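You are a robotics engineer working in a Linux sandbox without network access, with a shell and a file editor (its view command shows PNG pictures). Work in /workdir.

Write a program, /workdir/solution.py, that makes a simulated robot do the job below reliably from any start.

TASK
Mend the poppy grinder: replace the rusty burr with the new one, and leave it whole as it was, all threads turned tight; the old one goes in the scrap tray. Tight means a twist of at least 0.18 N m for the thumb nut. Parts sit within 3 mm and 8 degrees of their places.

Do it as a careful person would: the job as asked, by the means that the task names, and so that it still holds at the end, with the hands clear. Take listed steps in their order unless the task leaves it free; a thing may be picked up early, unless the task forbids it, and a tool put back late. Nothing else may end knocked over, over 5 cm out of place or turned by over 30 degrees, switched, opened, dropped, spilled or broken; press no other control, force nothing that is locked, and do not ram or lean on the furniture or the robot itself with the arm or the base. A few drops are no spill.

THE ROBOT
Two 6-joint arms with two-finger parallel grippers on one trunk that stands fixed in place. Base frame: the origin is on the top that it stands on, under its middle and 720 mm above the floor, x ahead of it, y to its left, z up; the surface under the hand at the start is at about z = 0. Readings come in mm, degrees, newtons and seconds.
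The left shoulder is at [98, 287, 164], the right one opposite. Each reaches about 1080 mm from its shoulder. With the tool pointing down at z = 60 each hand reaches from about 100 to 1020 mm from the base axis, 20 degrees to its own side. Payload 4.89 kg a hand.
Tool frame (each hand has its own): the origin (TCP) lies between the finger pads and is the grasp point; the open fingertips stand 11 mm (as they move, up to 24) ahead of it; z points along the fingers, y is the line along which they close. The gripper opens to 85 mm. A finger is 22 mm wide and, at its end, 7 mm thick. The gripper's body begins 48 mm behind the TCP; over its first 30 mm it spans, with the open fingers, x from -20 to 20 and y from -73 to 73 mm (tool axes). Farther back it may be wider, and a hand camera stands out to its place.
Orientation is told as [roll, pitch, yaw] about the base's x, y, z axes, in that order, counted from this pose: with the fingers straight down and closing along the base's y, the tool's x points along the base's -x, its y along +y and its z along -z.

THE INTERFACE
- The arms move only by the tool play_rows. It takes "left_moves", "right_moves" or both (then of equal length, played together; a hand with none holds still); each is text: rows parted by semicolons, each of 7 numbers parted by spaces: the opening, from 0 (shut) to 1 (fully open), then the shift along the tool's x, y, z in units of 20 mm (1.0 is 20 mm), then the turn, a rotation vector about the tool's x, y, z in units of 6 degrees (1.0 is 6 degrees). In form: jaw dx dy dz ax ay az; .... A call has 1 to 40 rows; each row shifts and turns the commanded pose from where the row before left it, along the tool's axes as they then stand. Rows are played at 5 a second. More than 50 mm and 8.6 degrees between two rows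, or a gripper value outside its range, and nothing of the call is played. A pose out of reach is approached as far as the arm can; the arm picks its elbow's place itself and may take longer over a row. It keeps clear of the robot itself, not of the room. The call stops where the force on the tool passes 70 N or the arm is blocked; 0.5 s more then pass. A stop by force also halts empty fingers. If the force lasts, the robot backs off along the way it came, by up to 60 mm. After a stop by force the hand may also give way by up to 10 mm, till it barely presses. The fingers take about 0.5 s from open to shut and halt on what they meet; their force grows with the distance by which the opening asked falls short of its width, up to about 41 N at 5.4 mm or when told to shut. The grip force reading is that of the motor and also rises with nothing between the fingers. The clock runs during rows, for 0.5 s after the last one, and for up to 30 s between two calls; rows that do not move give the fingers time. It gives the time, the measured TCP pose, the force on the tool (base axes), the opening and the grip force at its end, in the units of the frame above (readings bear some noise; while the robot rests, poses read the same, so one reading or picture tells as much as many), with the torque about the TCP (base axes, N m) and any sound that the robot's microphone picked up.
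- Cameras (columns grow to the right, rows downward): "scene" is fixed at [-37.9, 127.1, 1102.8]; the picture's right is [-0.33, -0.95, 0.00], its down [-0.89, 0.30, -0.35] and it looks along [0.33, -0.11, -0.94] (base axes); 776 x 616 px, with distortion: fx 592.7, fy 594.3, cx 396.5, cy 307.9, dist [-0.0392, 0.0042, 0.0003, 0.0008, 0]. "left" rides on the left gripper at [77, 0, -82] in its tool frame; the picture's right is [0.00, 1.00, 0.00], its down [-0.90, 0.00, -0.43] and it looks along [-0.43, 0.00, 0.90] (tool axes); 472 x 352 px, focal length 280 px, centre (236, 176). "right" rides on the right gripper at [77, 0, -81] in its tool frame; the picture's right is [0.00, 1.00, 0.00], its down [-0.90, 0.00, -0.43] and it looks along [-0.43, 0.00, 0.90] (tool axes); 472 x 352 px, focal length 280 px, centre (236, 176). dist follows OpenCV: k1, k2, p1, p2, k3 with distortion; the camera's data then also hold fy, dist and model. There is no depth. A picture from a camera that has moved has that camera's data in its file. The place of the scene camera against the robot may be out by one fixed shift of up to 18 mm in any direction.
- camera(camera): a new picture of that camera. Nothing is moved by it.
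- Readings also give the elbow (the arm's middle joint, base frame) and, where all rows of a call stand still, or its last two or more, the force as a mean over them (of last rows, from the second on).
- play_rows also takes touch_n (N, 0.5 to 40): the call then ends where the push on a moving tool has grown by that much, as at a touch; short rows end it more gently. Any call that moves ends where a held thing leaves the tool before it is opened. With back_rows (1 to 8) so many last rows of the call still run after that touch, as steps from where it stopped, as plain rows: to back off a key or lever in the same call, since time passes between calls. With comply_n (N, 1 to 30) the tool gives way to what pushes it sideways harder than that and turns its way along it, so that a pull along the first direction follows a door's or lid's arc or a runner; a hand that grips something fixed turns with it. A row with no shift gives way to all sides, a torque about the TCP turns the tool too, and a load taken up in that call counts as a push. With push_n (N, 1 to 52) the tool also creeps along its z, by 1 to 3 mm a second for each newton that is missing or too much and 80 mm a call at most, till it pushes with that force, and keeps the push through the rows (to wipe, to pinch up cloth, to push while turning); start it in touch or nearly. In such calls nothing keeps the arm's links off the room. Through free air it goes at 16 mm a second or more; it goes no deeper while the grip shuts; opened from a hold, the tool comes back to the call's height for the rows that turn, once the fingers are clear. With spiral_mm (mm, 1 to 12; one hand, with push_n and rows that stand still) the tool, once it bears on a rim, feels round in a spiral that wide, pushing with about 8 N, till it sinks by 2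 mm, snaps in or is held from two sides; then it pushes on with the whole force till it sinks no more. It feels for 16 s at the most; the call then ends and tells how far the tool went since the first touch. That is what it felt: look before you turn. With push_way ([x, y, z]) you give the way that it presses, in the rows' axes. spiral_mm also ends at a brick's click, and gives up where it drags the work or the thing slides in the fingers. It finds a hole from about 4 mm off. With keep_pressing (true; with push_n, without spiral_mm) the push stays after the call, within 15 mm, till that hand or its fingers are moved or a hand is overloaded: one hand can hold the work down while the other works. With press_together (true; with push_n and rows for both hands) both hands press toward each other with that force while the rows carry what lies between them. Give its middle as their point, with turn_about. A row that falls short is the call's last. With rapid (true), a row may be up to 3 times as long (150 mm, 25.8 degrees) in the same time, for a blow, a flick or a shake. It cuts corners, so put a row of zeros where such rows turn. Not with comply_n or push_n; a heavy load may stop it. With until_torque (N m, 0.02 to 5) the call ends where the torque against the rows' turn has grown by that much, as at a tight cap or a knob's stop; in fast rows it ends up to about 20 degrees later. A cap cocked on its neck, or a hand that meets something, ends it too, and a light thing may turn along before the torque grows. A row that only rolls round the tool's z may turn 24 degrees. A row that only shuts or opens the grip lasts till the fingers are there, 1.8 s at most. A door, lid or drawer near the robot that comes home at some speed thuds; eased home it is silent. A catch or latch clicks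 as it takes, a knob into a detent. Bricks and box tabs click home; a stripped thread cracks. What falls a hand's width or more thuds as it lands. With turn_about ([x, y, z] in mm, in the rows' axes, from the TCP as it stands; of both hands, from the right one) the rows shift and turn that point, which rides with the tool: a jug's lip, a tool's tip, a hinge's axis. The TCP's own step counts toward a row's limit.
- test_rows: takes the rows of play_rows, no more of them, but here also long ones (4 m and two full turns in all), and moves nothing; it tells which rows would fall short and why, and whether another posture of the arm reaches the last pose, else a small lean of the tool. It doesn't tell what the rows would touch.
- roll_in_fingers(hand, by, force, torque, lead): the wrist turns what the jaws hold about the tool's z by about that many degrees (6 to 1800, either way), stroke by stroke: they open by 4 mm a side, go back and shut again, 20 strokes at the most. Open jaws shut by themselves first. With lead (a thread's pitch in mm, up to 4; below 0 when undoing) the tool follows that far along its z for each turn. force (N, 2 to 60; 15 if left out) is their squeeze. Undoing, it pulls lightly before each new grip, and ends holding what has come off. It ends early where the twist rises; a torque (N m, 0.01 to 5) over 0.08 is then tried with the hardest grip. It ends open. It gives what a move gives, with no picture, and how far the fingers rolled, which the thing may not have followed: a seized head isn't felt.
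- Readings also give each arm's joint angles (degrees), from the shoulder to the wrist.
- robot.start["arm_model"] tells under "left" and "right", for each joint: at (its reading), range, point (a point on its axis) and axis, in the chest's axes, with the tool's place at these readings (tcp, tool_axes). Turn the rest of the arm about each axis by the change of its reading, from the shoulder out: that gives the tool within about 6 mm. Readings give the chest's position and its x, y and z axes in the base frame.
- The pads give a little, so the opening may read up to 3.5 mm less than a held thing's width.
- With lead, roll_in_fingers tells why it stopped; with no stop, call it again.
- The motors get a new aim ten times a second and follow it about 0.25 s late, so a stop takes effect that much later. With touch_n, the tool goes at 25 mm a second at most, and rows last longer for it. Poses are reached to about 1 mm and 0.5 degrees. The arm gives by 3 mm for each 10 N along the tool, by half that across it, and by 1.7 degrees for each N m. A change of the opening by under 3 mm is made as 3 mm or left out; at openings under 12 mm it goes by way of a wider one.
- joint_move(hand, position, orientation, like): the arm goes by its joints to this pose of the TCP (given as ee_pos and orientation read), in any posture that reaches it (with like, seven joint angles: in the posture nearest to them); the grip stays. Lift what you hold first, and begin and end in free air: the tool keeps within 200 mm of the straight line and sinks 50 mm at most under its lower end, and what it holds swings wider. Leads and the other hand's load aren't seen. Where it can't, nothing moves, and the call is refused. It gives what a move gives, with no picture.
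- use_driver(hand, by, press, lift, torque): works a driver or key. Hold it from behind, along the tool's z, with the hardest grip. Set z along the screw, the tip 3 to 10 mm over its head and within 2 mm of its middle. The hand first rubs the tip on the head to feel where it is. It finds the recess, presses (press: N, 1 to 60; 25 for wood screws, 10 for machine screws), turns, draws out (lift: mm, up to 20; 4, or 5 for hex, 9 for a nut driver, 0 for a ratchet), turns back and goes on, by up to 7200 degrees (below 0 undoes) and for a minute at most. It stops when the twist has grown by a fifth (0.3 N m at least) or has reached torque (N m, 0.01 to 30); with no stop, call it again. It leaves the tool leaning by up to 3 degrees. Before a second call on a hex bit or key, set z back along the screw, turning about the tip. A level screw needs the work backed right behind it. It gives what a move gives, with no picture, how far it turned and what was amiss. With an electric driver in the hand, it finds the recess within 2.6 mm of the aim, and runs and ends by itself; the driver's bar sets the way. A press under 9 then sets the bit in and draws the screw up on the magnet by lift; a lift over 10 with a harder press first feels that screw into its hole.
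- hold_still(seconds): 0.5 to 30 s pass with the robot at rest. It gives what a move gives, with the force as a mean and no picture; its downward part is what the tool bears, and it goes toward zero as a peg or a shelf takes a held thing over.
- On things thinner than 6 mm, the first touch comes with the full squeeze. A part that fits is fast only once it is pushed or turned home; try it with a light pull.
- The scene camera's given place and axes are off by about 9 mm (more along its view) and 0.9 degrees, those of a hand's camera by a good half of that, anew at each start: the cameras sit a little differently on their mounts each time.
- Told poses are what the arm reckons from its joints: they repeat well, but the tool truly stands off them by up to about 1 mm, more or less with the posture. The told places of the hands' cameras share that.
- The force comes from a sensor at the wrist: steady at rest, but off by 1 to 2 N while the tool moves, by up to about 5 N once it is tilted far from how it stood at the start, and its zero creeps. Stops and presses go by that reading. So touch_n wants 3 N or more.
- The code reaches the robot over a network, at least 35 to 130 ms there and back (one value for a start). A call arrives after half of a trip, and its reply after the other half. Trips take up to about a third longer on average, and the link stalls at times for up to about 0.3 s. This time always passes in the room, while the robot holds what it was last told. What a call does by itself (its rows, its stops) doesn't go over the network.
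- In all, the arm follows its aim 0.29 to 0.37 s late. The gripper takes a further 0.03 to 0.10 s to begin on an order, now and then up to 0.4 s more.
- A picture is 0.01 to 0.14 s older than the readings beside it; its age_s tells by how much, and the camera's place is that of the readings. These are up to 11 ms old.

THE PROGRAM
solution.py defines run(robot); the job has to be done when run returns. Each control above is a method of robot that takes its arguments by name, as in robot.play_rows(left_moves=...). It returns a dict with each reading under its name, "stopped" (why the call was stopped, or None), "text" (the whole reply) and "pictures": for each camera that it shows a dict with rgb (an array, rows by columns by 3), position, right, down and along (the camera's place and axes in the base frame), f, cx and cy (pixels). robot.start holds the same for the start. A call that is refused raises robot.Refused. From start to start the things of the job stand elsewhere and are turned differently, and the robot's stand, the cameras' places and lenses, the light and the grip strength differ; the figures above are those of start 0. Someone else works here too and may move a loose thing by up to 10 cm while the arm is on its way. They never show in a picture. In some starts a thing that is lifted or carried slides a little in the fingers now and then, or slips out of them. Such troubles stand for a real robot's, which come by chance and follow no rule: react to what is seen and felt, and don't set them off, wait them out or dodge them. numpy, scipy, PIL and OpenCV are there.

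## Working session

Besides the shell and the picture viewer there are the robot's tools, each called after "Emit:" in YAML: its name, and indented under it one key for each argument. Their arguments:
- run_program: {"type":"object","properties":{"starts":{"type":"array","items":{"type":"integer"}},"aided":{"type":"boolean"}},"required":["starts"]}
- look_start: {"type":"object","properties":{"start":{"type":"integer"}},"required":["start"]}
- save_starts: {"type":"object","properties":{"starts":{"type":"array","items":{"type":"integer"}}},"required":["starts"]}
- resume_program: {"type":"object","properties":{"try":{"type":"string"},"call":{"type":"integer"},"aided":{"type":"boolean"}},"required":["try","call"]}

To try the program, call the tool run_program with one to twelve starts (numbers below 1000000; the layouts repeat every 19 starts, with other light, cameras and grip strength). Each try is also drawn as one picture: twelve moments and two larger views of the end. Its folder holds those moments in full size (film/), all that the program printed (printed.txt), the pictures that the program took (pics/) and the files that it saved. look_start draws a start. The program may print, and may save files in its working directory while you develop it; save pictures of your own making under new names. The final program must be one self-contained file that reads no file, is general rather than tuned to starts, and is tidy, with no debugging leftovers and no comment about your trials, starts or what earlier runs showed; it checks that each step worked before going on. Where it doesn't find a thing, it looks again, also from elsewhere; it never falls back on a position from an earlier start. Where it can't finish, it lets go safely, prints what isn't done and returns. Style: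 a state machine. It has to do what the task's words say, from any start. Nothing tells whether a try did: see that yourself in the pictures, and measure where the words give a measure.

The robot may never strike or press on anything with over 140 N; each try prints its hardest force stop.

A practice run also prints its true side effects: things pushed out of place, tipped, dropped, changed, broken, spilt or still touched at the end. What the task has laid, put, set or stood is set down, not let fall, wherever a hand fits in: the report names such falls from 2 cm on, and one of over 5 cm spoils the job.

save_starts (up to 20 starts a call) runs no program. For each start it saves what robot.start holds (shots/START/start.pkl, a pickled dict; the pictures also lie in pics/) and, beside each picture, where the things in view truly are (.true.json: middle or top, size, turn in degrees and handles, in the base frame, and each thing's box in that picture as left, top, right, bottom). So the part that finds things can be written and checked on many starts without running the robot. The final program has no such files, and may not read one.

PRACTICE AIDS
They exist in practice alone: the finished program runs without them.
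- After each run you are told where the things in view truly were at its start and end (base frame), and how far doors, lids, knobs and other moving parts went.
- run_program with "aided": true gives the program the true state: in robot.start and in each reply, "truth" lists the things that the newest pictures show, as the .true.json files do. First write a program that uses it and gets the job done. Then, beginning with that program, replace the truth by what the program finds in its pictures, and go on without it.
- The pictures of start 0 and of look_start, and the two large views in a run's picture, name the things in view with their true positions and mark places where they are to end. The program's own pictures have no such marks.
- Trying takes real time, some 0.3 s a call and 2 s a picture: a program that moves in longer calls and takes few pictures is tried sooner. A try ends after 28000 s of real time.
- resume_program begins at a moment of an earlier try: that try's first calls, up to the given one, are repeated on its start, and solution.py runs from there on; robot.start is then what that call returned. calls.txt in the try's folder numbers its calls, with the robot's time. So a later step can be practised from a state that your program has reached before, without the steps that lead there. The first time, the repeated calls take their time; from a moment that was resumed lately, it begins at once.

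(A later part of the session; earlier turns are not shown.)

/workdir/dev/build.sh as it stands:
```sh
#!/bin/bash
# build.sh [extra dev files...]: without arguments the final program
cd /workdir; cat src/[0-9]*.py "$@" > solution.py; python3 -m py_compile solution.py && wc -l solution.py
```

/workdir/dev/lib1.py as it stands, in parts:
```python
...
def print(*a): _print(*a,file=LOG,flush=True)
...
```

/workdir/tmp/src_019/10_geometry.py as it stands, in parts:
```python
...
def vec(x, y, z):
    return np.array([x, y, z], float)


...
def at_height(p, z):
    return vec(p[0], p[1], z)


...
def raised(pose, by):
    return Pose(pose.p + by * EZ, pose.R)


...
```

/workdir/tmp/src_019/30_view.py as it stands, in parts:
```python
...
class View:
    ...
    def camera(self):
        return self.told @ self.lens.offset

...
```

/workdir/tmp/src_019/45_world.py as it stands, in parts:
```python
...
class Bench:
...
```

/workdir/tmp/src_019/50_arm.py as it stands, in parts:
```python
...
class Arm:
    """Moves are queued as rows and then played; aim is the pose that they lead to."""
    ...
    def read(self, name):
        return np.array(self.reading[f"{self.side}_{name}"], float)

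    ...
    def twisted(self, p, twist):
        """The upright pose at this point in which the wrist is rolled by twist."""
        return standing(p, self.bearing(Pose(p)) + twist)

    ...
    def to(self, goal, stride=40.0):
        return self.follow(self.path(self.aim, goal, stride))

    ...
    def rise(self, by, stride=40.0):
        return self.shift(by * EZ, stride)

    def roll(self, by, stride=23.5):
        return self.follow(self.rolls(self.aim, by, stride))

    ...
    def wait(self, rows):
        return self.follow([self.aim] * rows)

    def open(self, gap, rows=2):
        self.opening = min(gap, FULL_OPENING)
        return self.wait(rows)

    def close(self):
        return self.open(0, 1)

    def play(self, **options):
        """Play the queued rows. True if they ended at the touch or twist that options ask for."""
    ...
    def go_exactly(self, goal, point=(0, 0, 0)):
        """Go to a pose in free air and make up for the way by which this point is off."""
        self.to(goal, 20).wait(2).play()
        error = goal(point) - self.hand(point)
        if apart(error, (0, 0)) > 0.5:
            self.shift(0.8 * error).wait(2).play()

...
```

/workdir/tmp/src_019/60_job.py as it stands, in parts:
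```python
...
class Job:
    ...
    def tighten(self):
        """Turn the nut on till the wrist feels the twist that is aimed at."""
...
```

Emit:
resume_program:
  try: "019_start315"
  call: 184
  aided: true

```text
start 315: the program ran to its end; ended at 469 s after 83 calls; force stops 0; side effects: none; picture: runs/021_start315/film.png
truly, at the start (base frame, mm): new burr middle [231.0, 289.0, 37.0], turned 61.0 degrees; poppy grinder crank middle [288.0, 112.0, 96.0], turned -87.0 degrees; thrust collar middle [285.0, 154.0, 95.0], turned -87.0 degrees; thumb nut middle [285.0, 154.0, 110.0], turned -87.0 degrees; rusty burr middle [285.0, 154.0, 64.0], turned -87.0 degrees; scrap tray top [403.0, 316.0, 16.0], turned -113.0 degrees; scrap tray middle [403.0, 316.0, 23.0], turned -113.0 degrees; poppy grinder middle [280.0, 153.0, 62.0], turned -87.0 degrees; poppy grinder board middle [360.0, 158.0, 6.0], turned -87.0 degrees
truly, at the end (base frame, mm): new burr middle [285.0, 154.0, 63.0], turned 93.0 degrees; poppy grinder crank middle [287.0, 112.0, 96.0], turned -88.0 degrees; thrust collar middle [285.0, 154.0, 95.0], turned -27.0 degrees; thumb nut middle [285.0, 154.0, 110.0], turned -43.0 degrees; rusty burr middle [402.0, 316.0, 41.0], turned -90.0 degrees; scrap tray top [403.0, 316.0, 16.0], turned -113.0 degrees; poppy grinder middle [280.0, 153.0, 62.0], turned -87.0 degrees; poppy grinder board middle [360.0, 158.0, 6.0], turned -87.0 degrees; scrap tray middle [403.0, 316.0, 23.0], turned -113.0 degrees
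free hand 175.8 Tz 0.01 nut -41.0 grinder -87.0  
gripped hand 175.8 Tz 0.01 nut -41.0 grinder -87.0  
until 0.12 hand 175.3 Tz -0.16 nut -41.0 grinder -87.0 stopped in row 3 (righ 
   rest hand 175.7 Tz -0.04 nut -40.0 grinder -87.0  
   regrip hand 175.6 Tz 0.01 nut -40.0 grinder -87.0  
until 0.15 hand 175.1 Tz -0.20 nut -40.0 grinder -87.0 stopped in row 3 (righ 
   rest hand 175.5 Tz -0.04 nut -40.0 grinder -87.0  
   regrip hand 175.4 Tz -0.02 nut -40.0 grinder -87.0  
until 0.18 hand 174.8 Tz -0.30 nut -39.0 grinder -87.0 stopped in row 3 (righ 
   rest hand 175.3 Tz -0.07 nut -39.0 grinder -87.0  
   regrip hand 175.3 Tz -0.01 nut -39.0 grinder -87.0  
until 0.21 hand 174.6 Tz -0.28 nut -38.0 grinder -87.0 stopped in row 3 (righ 
   rest hand 175.2 Tz -0.06 nut -38.0 grinder -87.0  
   regrip hand 175.1 Tz -0.02 nut -38.0 grinder -87.0  
until 0.24 hand 165.7 Tz -0.24 nut -39.0 grinder -87.0 stopped in row 12 (rig 
   rest hand 166.1 Tz -0.06 nut -38.0 grinder -87.0  
   regrip hand 166.1 Tz 0.02 nut -38.0 grinder -87.0  
until 0.27 hand 165.1 Tz -0.23 nut -39.0 grinder -87.0 stopped in row 3 (righ 
   rest hand 165.5 Tz -0.06 nut -38.0 grinder -87.0  
   regrip hand 166.0 Tz -0.08 nut -38.0 grinder -87.0  
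until 0.30 hand 165.1 Tz -0.25 nut -39.0 grinder -87.0 stopped in row 3 (righ 
   rest hand 165.5 Tz -0.06 nut -38.0 grinder -87.0  
   regrip hand 165.5 Tz -0.03 nut -38.0 grinder -87.0  
until 0.34 hand 164.2 Tz -0.16 nut -39.0 grinder -87.0 stopped in row 3 (righ 
   rest hand 164.5 Tz -0.05 nut -39.0 grinder -87.0  
   regrip hand 164.5 Tz -0.02 nut -39.0 grinder -87.0  
until 0.38 hand 159.5 Tz -0.32 nut -44.0 grinder -87.0 stopped in row 7 (righ 
   rest hand 160.2 Tz -0.06 nut -43.0 grinder -87.0  
   regrip hand 160.2 Tz -0.01 nut -43.0 grinder -87.0
```

```bash
cd /workdir && head -22 runs/003_start5/printed.txt | cut -c1-200; echo ...; tail -22 runs/005_start5/printed.txt | cut -c1-200; echo ...; cat runs/006_start5/printed.txt | cut -c1-260; tail -25 runs/006_start5/solution.py | cut -c1-200
```

```text
move [330.9 254.4 176.6] t 3.7 [330.1, 253.9, 177.0] [-0.4, -50.1, -109.7] F [-2.6, -2.7, 1.2] T [0.35, -0.24, 0.17] gap 85.0 0.0  
move [296.  158.5 137.5] t 4.9 [296.3, 158.7, 137.6] [0.1, -55.0, -110.1] F [-3.7, -2.9, 0.7] T [0.29, -0.3, 0.31] gap 85.0 0.1  
move [270.  87. 260.] t 6.8 [269.4, 86.5, 259.8] [-0.3, -0.2, -4.0] F [0.2, -0.3, -0.2] T [0.06, 0.03, 0.0] gap 85.0 0.1  
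move [270.  87. 160.] t 8.0 [270.6, 88.0, 159.7] [-0.3, -0.1, -4.0] F [0.2, 0.4, 0.5] T [-0.06, 0.03, 0.01] gap 51.1 0.1  
move [270.  87. 127.] t 9.3 [270.4, 87.0, 127.2] [-0.2, -0.1, -4.0] F [0.5, -0.1, 0.1] T [0.01, 0.07, 0.0] gap 51.1 0.0  
grip t 10.9 [270.3, 86.7, 127.5] [-0.2, -0.1, -4.0] F [0.0, -0.6, 1.0] T [-0.07, 0.05, -0.01] gap 32.0 32.9  
     poppy grinder crank [267.0, 45.0, 96.0] -94.0 0 [77.0, 115.0]
     thumb nut [270.0, 87.0, 110.0] -94.0 0 [102.0, 118.0]
turn t 11.8 [270.3, 86.8, 127.5] [-0.2, -0.2, 1.8] F [0.3, 0.2, 0.5] T [-0.03, 0.04, -0.07] gap 32.0 32.6  
turn t 12.7 [270.3, 86.8, 127.5] [-0.2, -0.2, 7.9] F [0.1, 0.0, 0.2] T [0.01, 0.03, -0.06] gap 32.0 33.0  
turn t 13.5 [270.3, 86.8, 127.5] [-0.2, -0.2, 13.7] F [-0.1, -0.9, 1.4] T [-0.05, -0.01, -0.04] gap 32.0 32.7  
turn t 14.3 [270.3, 86.8, 127.6] [-0.2, -0.1, 19.9] F [-0.2, 0.8, 0.1] T [-0.14, -0.04, 0.02] gap 32.0 33.0  
turn t 15.2 [270.3, 86.8, 127.6] [-0.1, -0.1, 25.8] F [-0.1, 1.1, 0.2] T [-0.05, 0.06, -0.02] gap 32.0 33.1  
turn t 16.0 [270.3, 86.8, 127.6] [-0.1, -0.1, 31.9] F [-0.5, -0.2, 0.4] T [-0.05, -0.1, 0.0] gap 32.0 33.1  
turn t 16.8 [270.2, 86.8, 127.6] [-0.2, -0.1, 38.1] F [0.6, -0.2, 0.4] T [0.09, 0.13, -0.03] gap 32.0 32.9  
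turn t 17.6 [270.2, 86.8, 127.6] [-0.2, -0.1, 44.0] F [-0.2, 0.6, 0.4] T [-0.08, -0.05, -0.02] gap 32.0 32.8  
     poppy grinder crank [267.0, 45.0, 96.0] -94.0 0 [77.0, 115.0]
     thumb nut [270.0, 87.0, 110.0] -46.0 0 [102.0, 118.0]
roll t 53.7 [270.6, 86.9, 129.0] [0.2, -0.3, 44.1] F [0.2, 0.2, -0.1] T [-0.02, 0.04, -0.01] gap 48.0 0.1  
t: 53.7 {'stopped': None, 't': 53.7, 'fingers rolled': -360.0, 'strokes': 4}
     poppy grinder crank [267.0, 44.0, 94.0] -94.0 4 [71.0, 117.0]
     thumb nut [270.0, 87.0, 111.0] -45.0 0 [103.0, 119.0]
...
      # nder crank 267.0 44.0 93.0 yaw -94.0 tilt 6 [69.0, 118.0]
      # rusty burr 270.0 87.0 64.0 yaw -94.0 tilt 0 [39.0, 88.0]
lift           92.4 270.0 87.7 106.0 | 0.0 0.1 -94.1 | e 0.0 0.7 0.0 | F 0.0 0.3 -0.3 | T -0.03 0.0 -0.01 | g 31.2 32.7  
      # nder crank 267.0 44.0 97.0 yaw -94.0 tilt 6 [72.0, 121.0]
      # rusty burr 270.0 87.0 64.0 yaw -94.0 tilt 0 [39.0, 88.0]
lift           93.5 270.0 87.6 111.9 | 0.0 0.1 -94.1 | e 0.0 0.6 -0.1 | F -0.1 0.1 -0.9 | T 0.06 -0.03 0.0 | g 31.2 33.0  
      # nder crank 267.0 44.0 102.0 yaw -94.0 tilt 6 [78.0, 127.0]
      # rusty burr 270.0 87.0 64.0 yaw -94.0 tilt 0 [39.0, 88.0]
lift           95.0 270.2 87.8 125.2 | 0.0 0.1 -94.1 | e 0.2 0.8 0.2 | F 0.3 0.4 -1.6 | T 0.0 0.04 0.01 | g 31.2 32.8  
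      # nder crank 267.0 44.0 116.0 yaw -94.0 tilt 6 [91.0, 140.0]
      # rusty burr 270.0 87.0 64.0 yaw -94.0 tilt 0 [39.0, 88.0]
lift           97.1 270.1 87.7 150.1 | 0.0 0.1 -94.1 | e 0.1 0.7 0.1 | F -0.3 0.0 -1.2 | T 0.06 -0.04 -0.01 | g 31.2 33.0  
      # nder crank 267.0 44.0 141.0 yaw -94.0 tilt 6 [116.0, 165.0]
      # rusty burr 270.0 87.0 64.0 yaw -94.0 tilt 0 [39.0, 88.0]
carry          99.3 349.9 -4.1 54.8 | 0.0 0.1 -94.1 | e -0.1 0.9 -0.2 | F -0.2 0.8 -0.3 | T -0.04 -0.03 -0.01 | g 31.2 33.1  
down           101.1 350.6 -3.8 35.8 | 0.0 0.1 -94.1 | e 0.6 1.2 10.8 | F 0.6 0.3 0.4 | T 0.06 0.08 0.02 | g 31.2 33.2 stopped in row 6 (right hand): the force on the tool changed by as much as was as
     >> {'stopped in row 6 (right hand)': "the force on the tool changed by as much as was asked; the commanded pose now lies on the row's line, as far along as the tool got"} 
      # nder crank 347.0 -46.0 31.0 yaw -94.0 tilt 0 [12.0, 50.0]
up             102.8 349.2 -5.9 90.2 | 0.1 0.1 -94.1 | e -0.8 -0.9 0.2 | F 0.4 0.2 0.2 | T -0.01 0.07 -0.03 | g 48.4 0.0  
      # nder crank 347.0 -46.0 31.0 yaw -94.0 tilt 0 [12.0, 50.0]
over           105.3 269.2 87.0 150.7 | -0.4 -0.1 -3.9 | e -0.8 0.0 0.7 | F 0.6 -0.3 -0.2 | T 0.08 0.08 -0.01 | g 48.4 0.0  
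      # rusty burr 270.0 87.0 64.0 yaw -94.0 tilt 0 [39.0, 88.0]
...
left           106.9 341.5 281.5 199.0 | 0.3 -49.9 -110.3 | e 0.4 -0.2 -0.1 | F -3.4 -3.8 1.0 | T 0.42 -0.33 0.21 | g 85.0 0.0  
burr           108.5 270.3 86.8 102.0 | 0.1 -0.1 -4.1 | e 0.1 -0.2 0.0 | F 0.8 0.3 0.0 | T -0.05 0.12 -0.01 | g 36.3 0.1  
grip           109.6 270.6 86.6 101.7 | 0.1 -0.1 -4.1 | e 0.4 -0.4 -0.3 | F 0.3 -0.3 0.5 | T -0.04 0.06 0.0 | g 16.0 33.1  
      # rusty burr 270.0 87.0 64.0 yaw -94.0 tilt 0 [39.0, 88.0]
lift           110.9 270.6 86.6 111.6 | 0.1 -0.1 -4.1 | e 0.4 -0.4 -0.4 | F -0.1 0.3 -2.2 | T -0.05 -0.01 -0.02 | g 16.0 32.5  
lift           112.7 270.5 86.2 182.0 | 0.1 -0.1 -4.1 | e 0.3 -0.8 0.0 | F 0.2 0.2 -2.0 | T -0.04 0.05 -0.04 | g 16.0 32.4  
      # rusty burr 269.0 87.0 144.0 yaw -94.0 tilt 0 [119.0, 168.0]
carry          114.4 380.4 59.7 129.8 | 0.3 0.2 -4.0 | e 0.4 -0.3 -0.2 | F 0.0 0.1 -1.0 | T -0.01 0.04 -0.01 | g 16.0 32.6  
left away      117.5 420.4 520.4 301.2 | 0.0 -0.1 -29.7 | e 0.4 0.4 1.2 | F -0.3 -0.7 0.5 | T 0.11 -0.04 0.01 | g 85.0 0.0  
carry          119.5 450.0 230.1 88.6 | 0.4 0.2 -4.0 | e 0.0 0.1 0.6 | F 0.3 0.3 -1.9 | T -0.01 0.06 0.01 | g 16.0 33.0  
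down           121.0 449.9 230.0 78.7 | 0.3 0.3 -4.0 | e -0.1 0.0 8.7 | F 0.1 0.3 -1.3 | T -0.03 0.02 0.01 | g 16.0 32.2 stopped in row 4 (right hand): the force on the tool changed by as much as was asked; the  
     >> {'stopped in row 4 (right hand)': "the force on the tool changed by as much as was asked; the commanded pose now lies on the row's line, as far along as the tool got"} 
up             122.6 449.6 230.2 129.5 | 0.1 -0.2 -4.0 | e -0.4 0.2 -0.5 | F -0.1 0.8 -0.7 | T -0.11 0.0 -0.01 | g 41.0 0.0  
      # rusty burr 449.0 230.0 41.0 yaw -94.0 tilt 0 [16.0, 65.0]
over           124.3 300.1 253.5 128.9 | 0.2 -0.5 -9.5 | e 10.1 -1.5 -1.1 | F 0.1 0.2 -0.2 | T -0.01 0.04 -0.01 | g 41.0 0.0  
      # new burr 290.0 255.0 37.0 yaw -40.0 tilt 0 [12.0, 61.0]
down           125.2 300.6 253.4 128.8 | 0.2 -0.4 -9.4 | e 10.6 -1.6 53.8 | F 0.4 0.1 0.2 | T -0.01 0.08 -0.01 | g 41.0 0.0  
Traceback (most recent call last):
  File "solution.py", line 97, in run
    a.to([290,255,75],step=15).go('down'); a.shot('f1'); a.open(0,1).go('grip'); a.shot('f2','new')
    ~~~~~~~~~~~~~~~~~~~~~~~~~~~~~^^^^^^^^
  File "solution.py", line 68, in go
    elif np.linalg.norm(s.pos-s.cp)>12: raise RuntimeError('fell short')
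                                        ^^^^^^^^^^^^^^^^^^^^^^^^^^^^^^^^
RuntimeError: fell short
    a.open(36,0).to([x,y,102],step=12).go('burr'); a.open(0,1).go('grip'); a.shot('e0','rusty')
    a.to([x,y,112],step=4).go('lift'); a.to([x,y,182],step=12).go('lift'); a.shot('e1','rusty'); l.shot('e2')
    a.to([380,60,182]).to([380,60,130]).go('carry'); l.to([420,520,300],-30).go('left away')
    a.to([450,230,130]).to([450,230,88]).go('carry'); a.shot('e3'); a.to([450,230,70],step=5).go('down',touch_n=4)
    a.open(40).to([450,230,130]).go('up'); a.shot('e4','rusty')
    a.to([290,255,130],-10).go('over'); a.shot('f0','new')
    a.to([290,255,75],step=15).go('down'); a.shot('f1'); a.open(0,1).go('grip'); a.shot('f2','new')
    a.to([290,255,182],-4).go('lift'); a.shot('f3','new')
    fix([x,y,182]); a.shot('f4','new')
    a.to([x,y,165],step=3).go('down',touch_n=4); a.shot('f5','new')
    if a.pos[2]>170:
        a.wait(5).go('spiral',push_n=6,spiral_mm=4); print(a.last['text'][:400]); a.shot('f6','new')
    a.to([*a.cp[:2],95],step=5).go('down',touch_n=6); a.shot('f7','new')
    a.open(36).to([x,y,150]).go('up'); a.shot('f8','new')
    a.open(46,0).to([350,-5,150],-94).to([350,-5,36.5],step=25).go('crank'); a.open(0,1).go('grip'); a.shot('g0','crank')
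    a.to([350,-5,142]).go('lift'); a.shot('g1','crank'); fix([x,y,142]); a.shot('g2','crank')
    a.to([x,y,120],step=10).go('down'); a.to([x,y,97],step=4).go('down',touch_n=4); a.shot('g3','crank','new')
    a.open(46).to([x,y,150]).go('up'); a.shot('g4','crank','new')
    a.open(44,0).to([419.5,-10,150],0).to([419.5,-10,38],step=25).go('collar'); a.open(0,1).go('grip'); a.shot('h0','collar')
    a.to([419.5,-10,150]).go('lift');  fix([x,y,143],-94); a.shot('h1','collar')
    a.to([x,y,110],step=4).go('down',touch_n=4); a.shot('h2','collar','crank')
    a.open(44).to([x,y,150]).go('up'); a.shot('h3','collar','crank')
    a.open(50,0).to([420,61,150],0).to([420,61,36.5],step=25).go('nut'); a.open(0,1).go('grip'); a.shot('i0','nut')
    a.to([420,61,150]).go('lift');  fix([x,y,143],210); a.shot('i1','nut')
    a.to([x,y,125],step=3).go('down',touch_n=4); a.shot('i2','nut','collar')
```

```bash
cd /workdir && cat > dev/measure.py <<'E'


def run(robot):
    arm = Arm(robot, "right", Bench())
    def nut():
        t = robot.camera(camera="right")["truth"]
        return {x["name"]: (x["centre"], x["yaw"]) for x in t if "centre" in x and x["name"] in ("thumb nut", "thrust collar", "poppy grinder")}
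    def say():
        n = nut(); return "%.0f/%.0f/%.2f/%.1f" % (arm.hand.yaw, n["thumb nut"][1], arm.read("wrist_torque")[2], arm.gap)
    p = vec(*nut()["thumb nut"][0])
    hand = arm.twisted(at_height(p, 126.7), 0)
    arm.open(50).to(raised(hand, 40)).play(); arm.go_exactly(raised(hand, 25)); arm.rise(-25, 5).play(touch_n=7)
    for k in range(8):
        arm.close().play(); print("grip", say())
        if arm.gap < 30: break
        arm.open(44, 1).roll(5).wait(1).play()
    out = []
    for k in range(28):
        arm.roll(4).play(); out.append(say())
    print("loosen hand/nut/Tz/gap", *out); out = []
    for k in range(42):
        arm.roll(-4).play(); out.append(say() + str(arm.reading.get("sound", "")))
    print("tighten", *out); print(nut())
    arm.open(50).rise(60).play()
E
dev/build.sh dev/measure.py
```

```text
2275 solution.py
```

Emit:
resume_program:
  try: "019_start315"
  call: 184
  aided: true

```text
start 315: the program ran to its end; ended at 480 s after 158 calls; force stops 0; side effects: none; picture: runs/022_start315/film.png
truly, at the start (base frame, mm): new burr middle [231.0, 289.0, 37.0], turned 61.0 degrees; poppy grinder crank middle [288.0, 112.0, 96.0], turned -87.0 degrees; thrust collar middle [285.0, 154.0, 95.0], turned -87.0 degrees; thumb nut middle [285.0, 154.0, 110.0], turned -87.0 degrees; rusty burr middle [285.0, 154.0, 64.0], turned -87.0 degrees; scrap tray top [403.0, 316.0, 16.0], turned -113.0 degrees; scrap tray middle [403.0, 316.0, 23.0], turned -113.0 degrees; poppy grinder middle [280.0, 153.0, 62.0], turned -87.0 degrees; poppy grinder board middle [360.0, 158.0, 6.0], turned -87.0 degrees
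truly, at the end (base frame, mm): new burr middle [285.0, 154.0, 63.0], turned 93.0 degrees; poppy grinder crank middle [283.0, 113.0, 96.0], turned -93.0 degrees; thrust collar middle [285.0, 154.0, 95.0], turned -39.0 degrees; thumb nut middle [285.0, 154.0, 110.0], turned -95.0 degrees; rusty burr middle [402.0, 316.0, 41.0], turned -90.0 degrees; scrap tray top [403.0, 316.0, 16.0], turned -113.0 degrees; poppy grinder middle [280.0, 154.0, 62.0], turned -87.0 degrees; poppy grinder board middle [360.0, 158.0, 6.0], turned -87.0 degrees; scrap tray middle [403.0, 316.0, 23.0], turned -113.0 degrees
grip 56/-41/0.01/31.6
grip 61/-41/0.01/31.1
grip 66/-41/0.05/30.8
grip 71/-41/0.07/29.7
loosen hand/nut/Tz/gap 74/-37/-0.22/29.7 78/-33/-0.22/29.7 82/-29/-0.13/29.7 86/-25/-0.23/29.7 91/-21/-0.19/29.7 94/-17/-0.17/29.7 99/-13/-0.17/29.7 103/-9/-0.17/29.7 107/-5/-0.15/29.7 111/-1/-0.13/29.7 114/3/-0.13/29.7 119/7/-0.11/29.7 122/10/-0.09/29.7 126/15/-0.08/29.7 131/19/-0.08/29.7 135/23/-0.06/29.7 139/27/-0.04/29.7 143/31/-0.03/29.7 147/35/-0.03/29.7 150/39/-0.04/29.7 155/43/-0.04/29.7 159/47/-0.04/29.7 163/51/-0.04/29.7 167/55/-0.04/29.7 171/59/-0.03/29.7 175/63/-0.03/29.7 179/67/-0.03/29.7 -177/71/-0.03/29.7
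tighten 179/67/0.03/29.7 175/63/0.03/29.7 171/59/0.03/29.7 167/55/0.03/29.7 163/51/0.03/29.7 159/47/0.03/29.7 155/43/0.02/29.7 151/39/0.03/29.7 147/35/0.03/29.7 143/31/0.02/29.7 139/27/0.04/29.7 135/22/0.07/29.7 131/18/0.08/29.7 127/15/0.10/29.7 123/11/0.10/29.7 119/7/0.11/29.7 115/2/0.14/29.7 111/-2/0.17/29.7 107/-5/0.16/29.7 103/-9/0.18/29.7 99/-13/0.20/29.7 95/-17/0.20/29.7 91/-21/0.22/29.7 87/-25/0.22/29.7 83/-29/0.27/29.7 80/-33/0.24/29.7 75/-37/0.26/29.7 71/-41/0.30/29.7 68/-45/0.35/29.7 64/-49/0.37/29.7 60/-52/0.41/29.7 56/-56/0.38/29.7 51/-61/0.39/29.7 48/-64/0.43/29.7 44/-68/0.50/29.7 40/-72/0.45/29.7 36/-76/0.56/29.7 32/-80/0.59/29.7 28/-84/0.68/29.7 24/-87/0.80/29.7 20/-91/0.78/29.7 16/-95/0.78/29.7
{'thrust collar': ([285.0, 154.0, 95.0], -39.0), 'thumb nut': ([285.0, 154.0, 110.0], -95.0), 'poppy grinder': ([280.0, 154.0, 62.0], -87.0)}
```

```bash
cd /workdir && cat > dev/measure.py <<'E'


def run(robot):
    arm = Arm(robot, "right", Bench())
    def nut():
        return next(x for x in robot.camera(camera="right")["truth"] if "centre" in x and x["name"] == "thumb nut")
    n = nut(); p = vec(*n["centre"]); left_at = n["yaw"]
    hand = arm.twisted(at_height(p, 126.7), -60)
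    arm.open(50).to(raised(hand, 40)).play(); arm.go_exactly(raised(hand, 25)); arm.rise(-25, 5).play(touch_n=7)
    for k in range(14):
        arm.close().play()
        if arm.gap < 30: break
        arm.open(44, 1).roll(4).wait(1).play()
    print("left at", left_at, "now", nut()["yaw"], "gap", arm.gap)
    loosen = []
    for k in range(10):
        arm.roll(4).play(); loosen.append(arm.read("wrist_torque")[2])
    print("loosen 4..40:", *loosen, "nut", nut()["yaw"]); tighten = []
    for k in range(10):
        arm.roll(-4).play(); tighten.append(arm.read("wrist_torque")[2])
    print("tighten back:", *tighten, "nut", nut()["yaw"])
    arm.open(50).rise(60).play()
E
dev/build.sh dev/measure.py; for s in 312 313 314 316 317 318 319 320 321 324 325; do echo -n "$s: "; tail -1 runs/019_start$s/calls.txt; done
```

```text
2273 solution.py
312: 236 450.6 s play_rows
313: 184 371.5 s play_rows
314: 185 393.2 s play_rows
316: 202 414.0 s play_rows
317: 215 410.1 s play_rows
318: 184 379.3 s play_rows
319: 253 477.9 s play_rows
320: 185 394.9 s play_rows
321: 185 389.4 s play_rows
324: 215 430.0 s play_rows
325: 182 381.7 s play_rows
```

Emit:
resume_program:
  try: "019_start313"
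  call: 184
  aided: true

```text
start 313: the program ran to its end; ended at 406 s after 35 calls; force stops 0; side effects: none; picture: runs/023_start313/film.png
truly, at the start (base frame, mm): new burr middle [301.0, 231.0, 37.0], turned -73.0 degrees; poppy grinder crank middle [236.0, 21.0, 96.0], turned -84.0 degrees; thrust collar middle [231.0, 62.0, 95.0], turned -84.0 degrees; thumb nut middle [231.0, 62.0, 110.0], turned -84.0 degrees; rusty burr middle [231.0, 62.0, 64.0], turned -84.0 degrees; scrap tray top [383.0, 235.0, 16.0], turned -84.0 degrees; poppy grinder board middle [306.0, 70.0, 6.0], turned -84.0 degrees; poppy grinder middle [226.0, 61.0, 62.0], turned -84.0 degrees; scrap tray middle [383.0, 235.0, 23.0], turned -84.0 degrees
truly, at the end (base frame, mm): new burr middle [231.0, 62.0, 63.0], turned -24.0 degrees; poppy grinder crank middle [235.0, 21.0, 96.0], turned -85.0 degrees; thrust collar middle [231.0, 62.0, 95.0], turned -66.0 degrees; thumb nut middle [231.0, 62.0, 110.0], turned -14.0 degrees; rusty burr middle [383.0, 234.0, 41.0], turned -90.0 degrees; scrap tray top [383.0, 235.0, 16.0], turned -84.0 degrees; poppy grinder middle [226.0, 62.0, 62.0], turned -84.0 degrees; poppy grinder board middle [306.0, 71.0, 6.0], turned -84.0 degrees; scrap tray middle [383.0, 235.0, 23.0], turned -84.0 degrees
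left at -14.0 now -14.0 gap 29.6
loosen 4..40: -0.2 -0.12 -0.17 -0.15 -0.11 -0.13 -0.1 -0.11 -0.1 -0.05 nut 25.0
tighten back: 0.14 0.15 0.18 0.19 0.19 0.2 0.2 0.23 0.24 0.25 nut -14.0
```

Emit:
resume_program:
  try: "019_start318"
  call: 184
  aided: true

```text
start 318: the program ran to its end; ended at 407 s after 29 calls; force stops 0; side effects: none; picture: runs/024_start318/film.png
truly, at the start (base frame, mm): new burr middle [132.0, 184.0, 37.0], turned -67.0 degrees; poppy grinder crank middle [157.0, -6.0, 96.0], turned -93.0 degrees; thrust collar middle [159.0, 36.0, 95.0], turned -93.0 degrees; thumb nut middle [159.0, 36.0, 110.0], turned -93.0 degrees; rusty burr middle [159.0, 36.0, 64.0], turned -93.0 degrees; scrap tray top [276.0, 249.0, 16.0], turned -14.0 degrees; poppy grinder board middle [234.0, 32.0, 6.0], turned -93.0 degrees; scrap tray middle [276.0, 249.0, 23.0], turned -14.0 degrees; poppy grinder middle [154.0, 36.0, 62.0], turned -93.0 degrees
truly, at the end (base frame, mm): new burr middle [159.0, 36.0, 63.0], turned -94.0 degrees; poppy grinder crank middle [155.0, -5.0, 96.0], turned -95.0 degrees; thrust collar middle [159.0, 36.0, 95.0], turned -54.0 degrees; thumb nut middle [159.0, 36.0, 110.0], turned -20.0 degrees; rusty burr middle [276.0, 238.0, 41.0], turned -90.0 degrees; scrap tray top [277.0, 249.0, 16.0], turned -14.0 degrees; poppy grinder middle [154.0, 36.0, 62.0], turned -93.0 degrees; poppy grinder board middle [234.0, 32.0, 6.0], turned -93.0 degrees; scrap tray middle [277.0, 249.0, 23.0], turned -14.0 degrees
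left at -20.0 now -20.0 gap 29.5
loosen 4..40: -0.2 -0.23 -0.19 -0.18 -0.16 -0.17 -0.16 -0.1 -0.11 -0.1 nut 19.0
tighten back: 0.2 0.19 0.18 0.21 0.27 0.24 0.28 0.3 0.29 0.35 nut -20.0
```

Emit:
resume_program:
  try: "019_start321"
  call: 185
  aided: true

```text
start 321: the program ran to its end; ended at 425 s after 34 calls; force stops 0; side effects: none; picture: runs/025_start321/film.png
truly, at the start (base frame, mm): new burr middle [208.0, -65.0, 37.0], turned -105.0 degrees; poppy grinder crank middle [260.0, 20.0, 96.0], turned -96.0 degrees; thumb nut middle [264.0, 61.0, 110.0], turned -96.0 degrees; rusty burr middle [264.0, 61.0, 64.0], turned -96.0 degrees; scrap tray top [404.0, 265.0, 16.0], turned 114.0 degrees; scrap tray middle [404.0, 265.0, 23.0], turned 114.0 degrees; poppy grinder board middle [339.0, 53.0, 6.0], turned -96.0 degrees
truly, at the end (base frame, mm): new burr middle [264.0, 61.0, 63.0], turned -96.0 degrees; poppy grinder crank middle [259.0, 20.0, 96.0], turned -98.0 degrees; thrust collar middle [264.0, 61.0, 95.0], turned -34.0 degrees; thumb nut middle [264.0, 61.0, 110.0], turned -66.0 degrees; rusty burr middle [402.0, 257.0, 41.0], turned -90.0 degrees; scrap tray top [404.0, 264.0, 16.0], turned 114.0 degrees; poppy grinder middle [259.0, 61.0, 62.0], turned -96.0 degrees; poppy grinder board middle [339.0, 53.0, 6.0], turned -96.0 degrees; scrap tray middle [404.0, 264.0, 23.0], turned 114.0 degrees
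left at -66.0 now -66.0 gap 29.6
loosen 4..40: -0.22 -0.19 -0.18 -0.18 -0.16 -0.15 -0.1 -0.11 -0.12 -0.07 nut -26.0
tighten back: 0.1 0.14 0.17 0.15 0.17 0.21 0.24 0.24 0.25 0.25 nut -66.0
```

Emit:
resume_program:
  try: "019_start316"
  call: 202
  aided: true

```text
start 316: the program ran to its end; ended at 468 s after 46 calls; force stops 0; side effects: none; picture: runs/026_start316/film.png
truly, at the start (base frame, mm): new burr middle [292.0, 237.0, 31.0], turned 4.0 degrees; poppy grinder crank middle [207.0, -38.0, 96.0], turned -94.0 degrees; thrust collar middle [210.0, 3.0, 95.0], turned -94.0 degrees; thumb nut middle [210.0, 3.0, 110.0], turned -94.0 degrees; rusty burr middle [210.0, 3.0, 64.0], turned -94.0 degrees; scrap tray top [390.0, 146.0, 16.0], turned -94.0 degrees; scrap tray middle [390.0, 146.0, 23.0], turned -94.0 degrees; poppy grinder board middle [284.0, -2.0, 6.0], turned -94.0 degrees
truly, at the end (base frame, mm): new burr middle [209.0, 3.0, 63.0], turned 85.0 degrees; poppy grinder crank middle [204.0, -38.0, 96.0], turned -96.0 degrees; thrust collar middle [209.0, 3.0, 95.0], turned -77.0 degrees; thumb nut middle [209.0, 3.0, 110.0], turned 3.0 degrees; rusty burr middle [387.0, 146.0, 41.0], turned -90.0 degrees; scrap tray top [390.0, 146.0, 16.0], turned -94.0 degrees; poppy grinder middle [204.0, 3.0, 62.0], turned -94.0 degrees; poppy grinder board middle [284.0, -2.0, 6.0], turned -94.0 degrees; scrap tray middle [390.0, 146.0, 23.0], turned -94.0 degrees
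left at 3.0 now 3.0 gap 29.5
loosen 4..40: -0.19 -0.2 -0.18 -0.15 -0.16 -0.13 -0.12 -0.13 -0.11 -0.1 nut 43.0
tighten back: 0.12 0.16 0.15 0.17 0.2 0.21 0.24 0.24 0.26 0.29 nut 3.0
```

```bash
cd /workdir && md5sum solution.py tmp/final_019.py && cp tmp/final_019.py solution.py && md5sum solution.py && wc -l solution.py && python -c "import ast,sys; ast.parse(open('solution.py').read()); print('ok')" && grep -nE "truth|open\(|imwrite|pickle|\.save\(|np\.load" solution.py; sed -n 1,60p solution.py; ls runs | tail -20
```

```text
3babb33fad4021695faea850671dbee9  solution.py
b068764d2c9cf11150fa384def01550a  tmp/final_019.py
b068764d2c9cf11150fa384def01550a  solution.py
2251 solution.py
ok
1263:    def open(self, gap, rows=2):
1268:        return self.open(0, 1)
1612:            arm.open(opening, 0)
1739:            arm.open(grasp.width + 10, 1).roll(onto_flats).close().play()
1762:        self.arm.open(self.grasp.width + CLEARANCE).rise(35, 12).play()
1808:        self.arm.open(grasp.width + 14, 1).to(grasp.hand).close().play()
2150:        arm.open(grasp.width + 14, 1).to(grasp.hand).wait(1).play()
2153:        arm.open(grasp.width + CLEARANCE).rise(35, 12).play()
2187:        arm.open(max(arm.gap + CLEARANCE, 45)).rise(max(5, min(70, 180 - arm.aim.p[2])), 15).play()
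2241:            arm.open(arm.gap + CLEARANCE).rise(max(5, 220 - arm.aim.p[2]), 15).play()
"""Mend the poppy grinder: swap its rusty burr for the new one.

On the grinder's post sit, from below: burr, crank, collar, thumb nut. The
right arm takes them off, sets the rusty burr in the scrap tray, stacks the new
burr and the others back on, and tightens the nut. Everything is found by
fitting shapes to the pictures of the hand's camera. A state machine (Job)
picks each step from what is on the post, so after a slip or a miss it looks
again and carries on from there.
"""

import math
from contextlib import suppress
from copy import copy
from enum import Enum, auto
from functools import cached_property, lru_cache
from typing import NamedTuple

import cv2
import numpy as np
from scipy.spatial import ConvexHull
from scipy.spatial.transform import Rotation


class Trouble(Exception):
    """A step did not go as planned; the job may go on after a fresh look."""


class OutOfReach(Trouble):
    """The arm ended short of its aim."""


class Stuck(Exception):
    """The job can't be finished."""


# --------------------------------------------------------------------------
# Geometry (mm, degrees; base frame unless said otherwise)
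# --------------------------------------------------------------------------

EX, EY, EZ = np.eye(3)
FINGERS_DOWN = np.diag([-1.0, 1.0, -1.0])


def vec(x, y, z):
    return np.array([x, y, z], float)


def unit(v):
    return v / max(np.linalg.norm(v), 1e-9)


def at_height(p, z):
    return vec(p[0], p[1], z)


def apart(p, q):
    """Distance between two points as seen from above."""
    return math.hypot(p[0] - q[0], p[1] - q[1])


018_start311
019_start312
019_start313
019_start314
019_start315
019_start316
019_start317
019_start318
019_start319
019_start320
019_start321
019_start324
019_start325
020_start315
021_start315
022_start315
023_start313
024_start318
025_start321
026_start316
```

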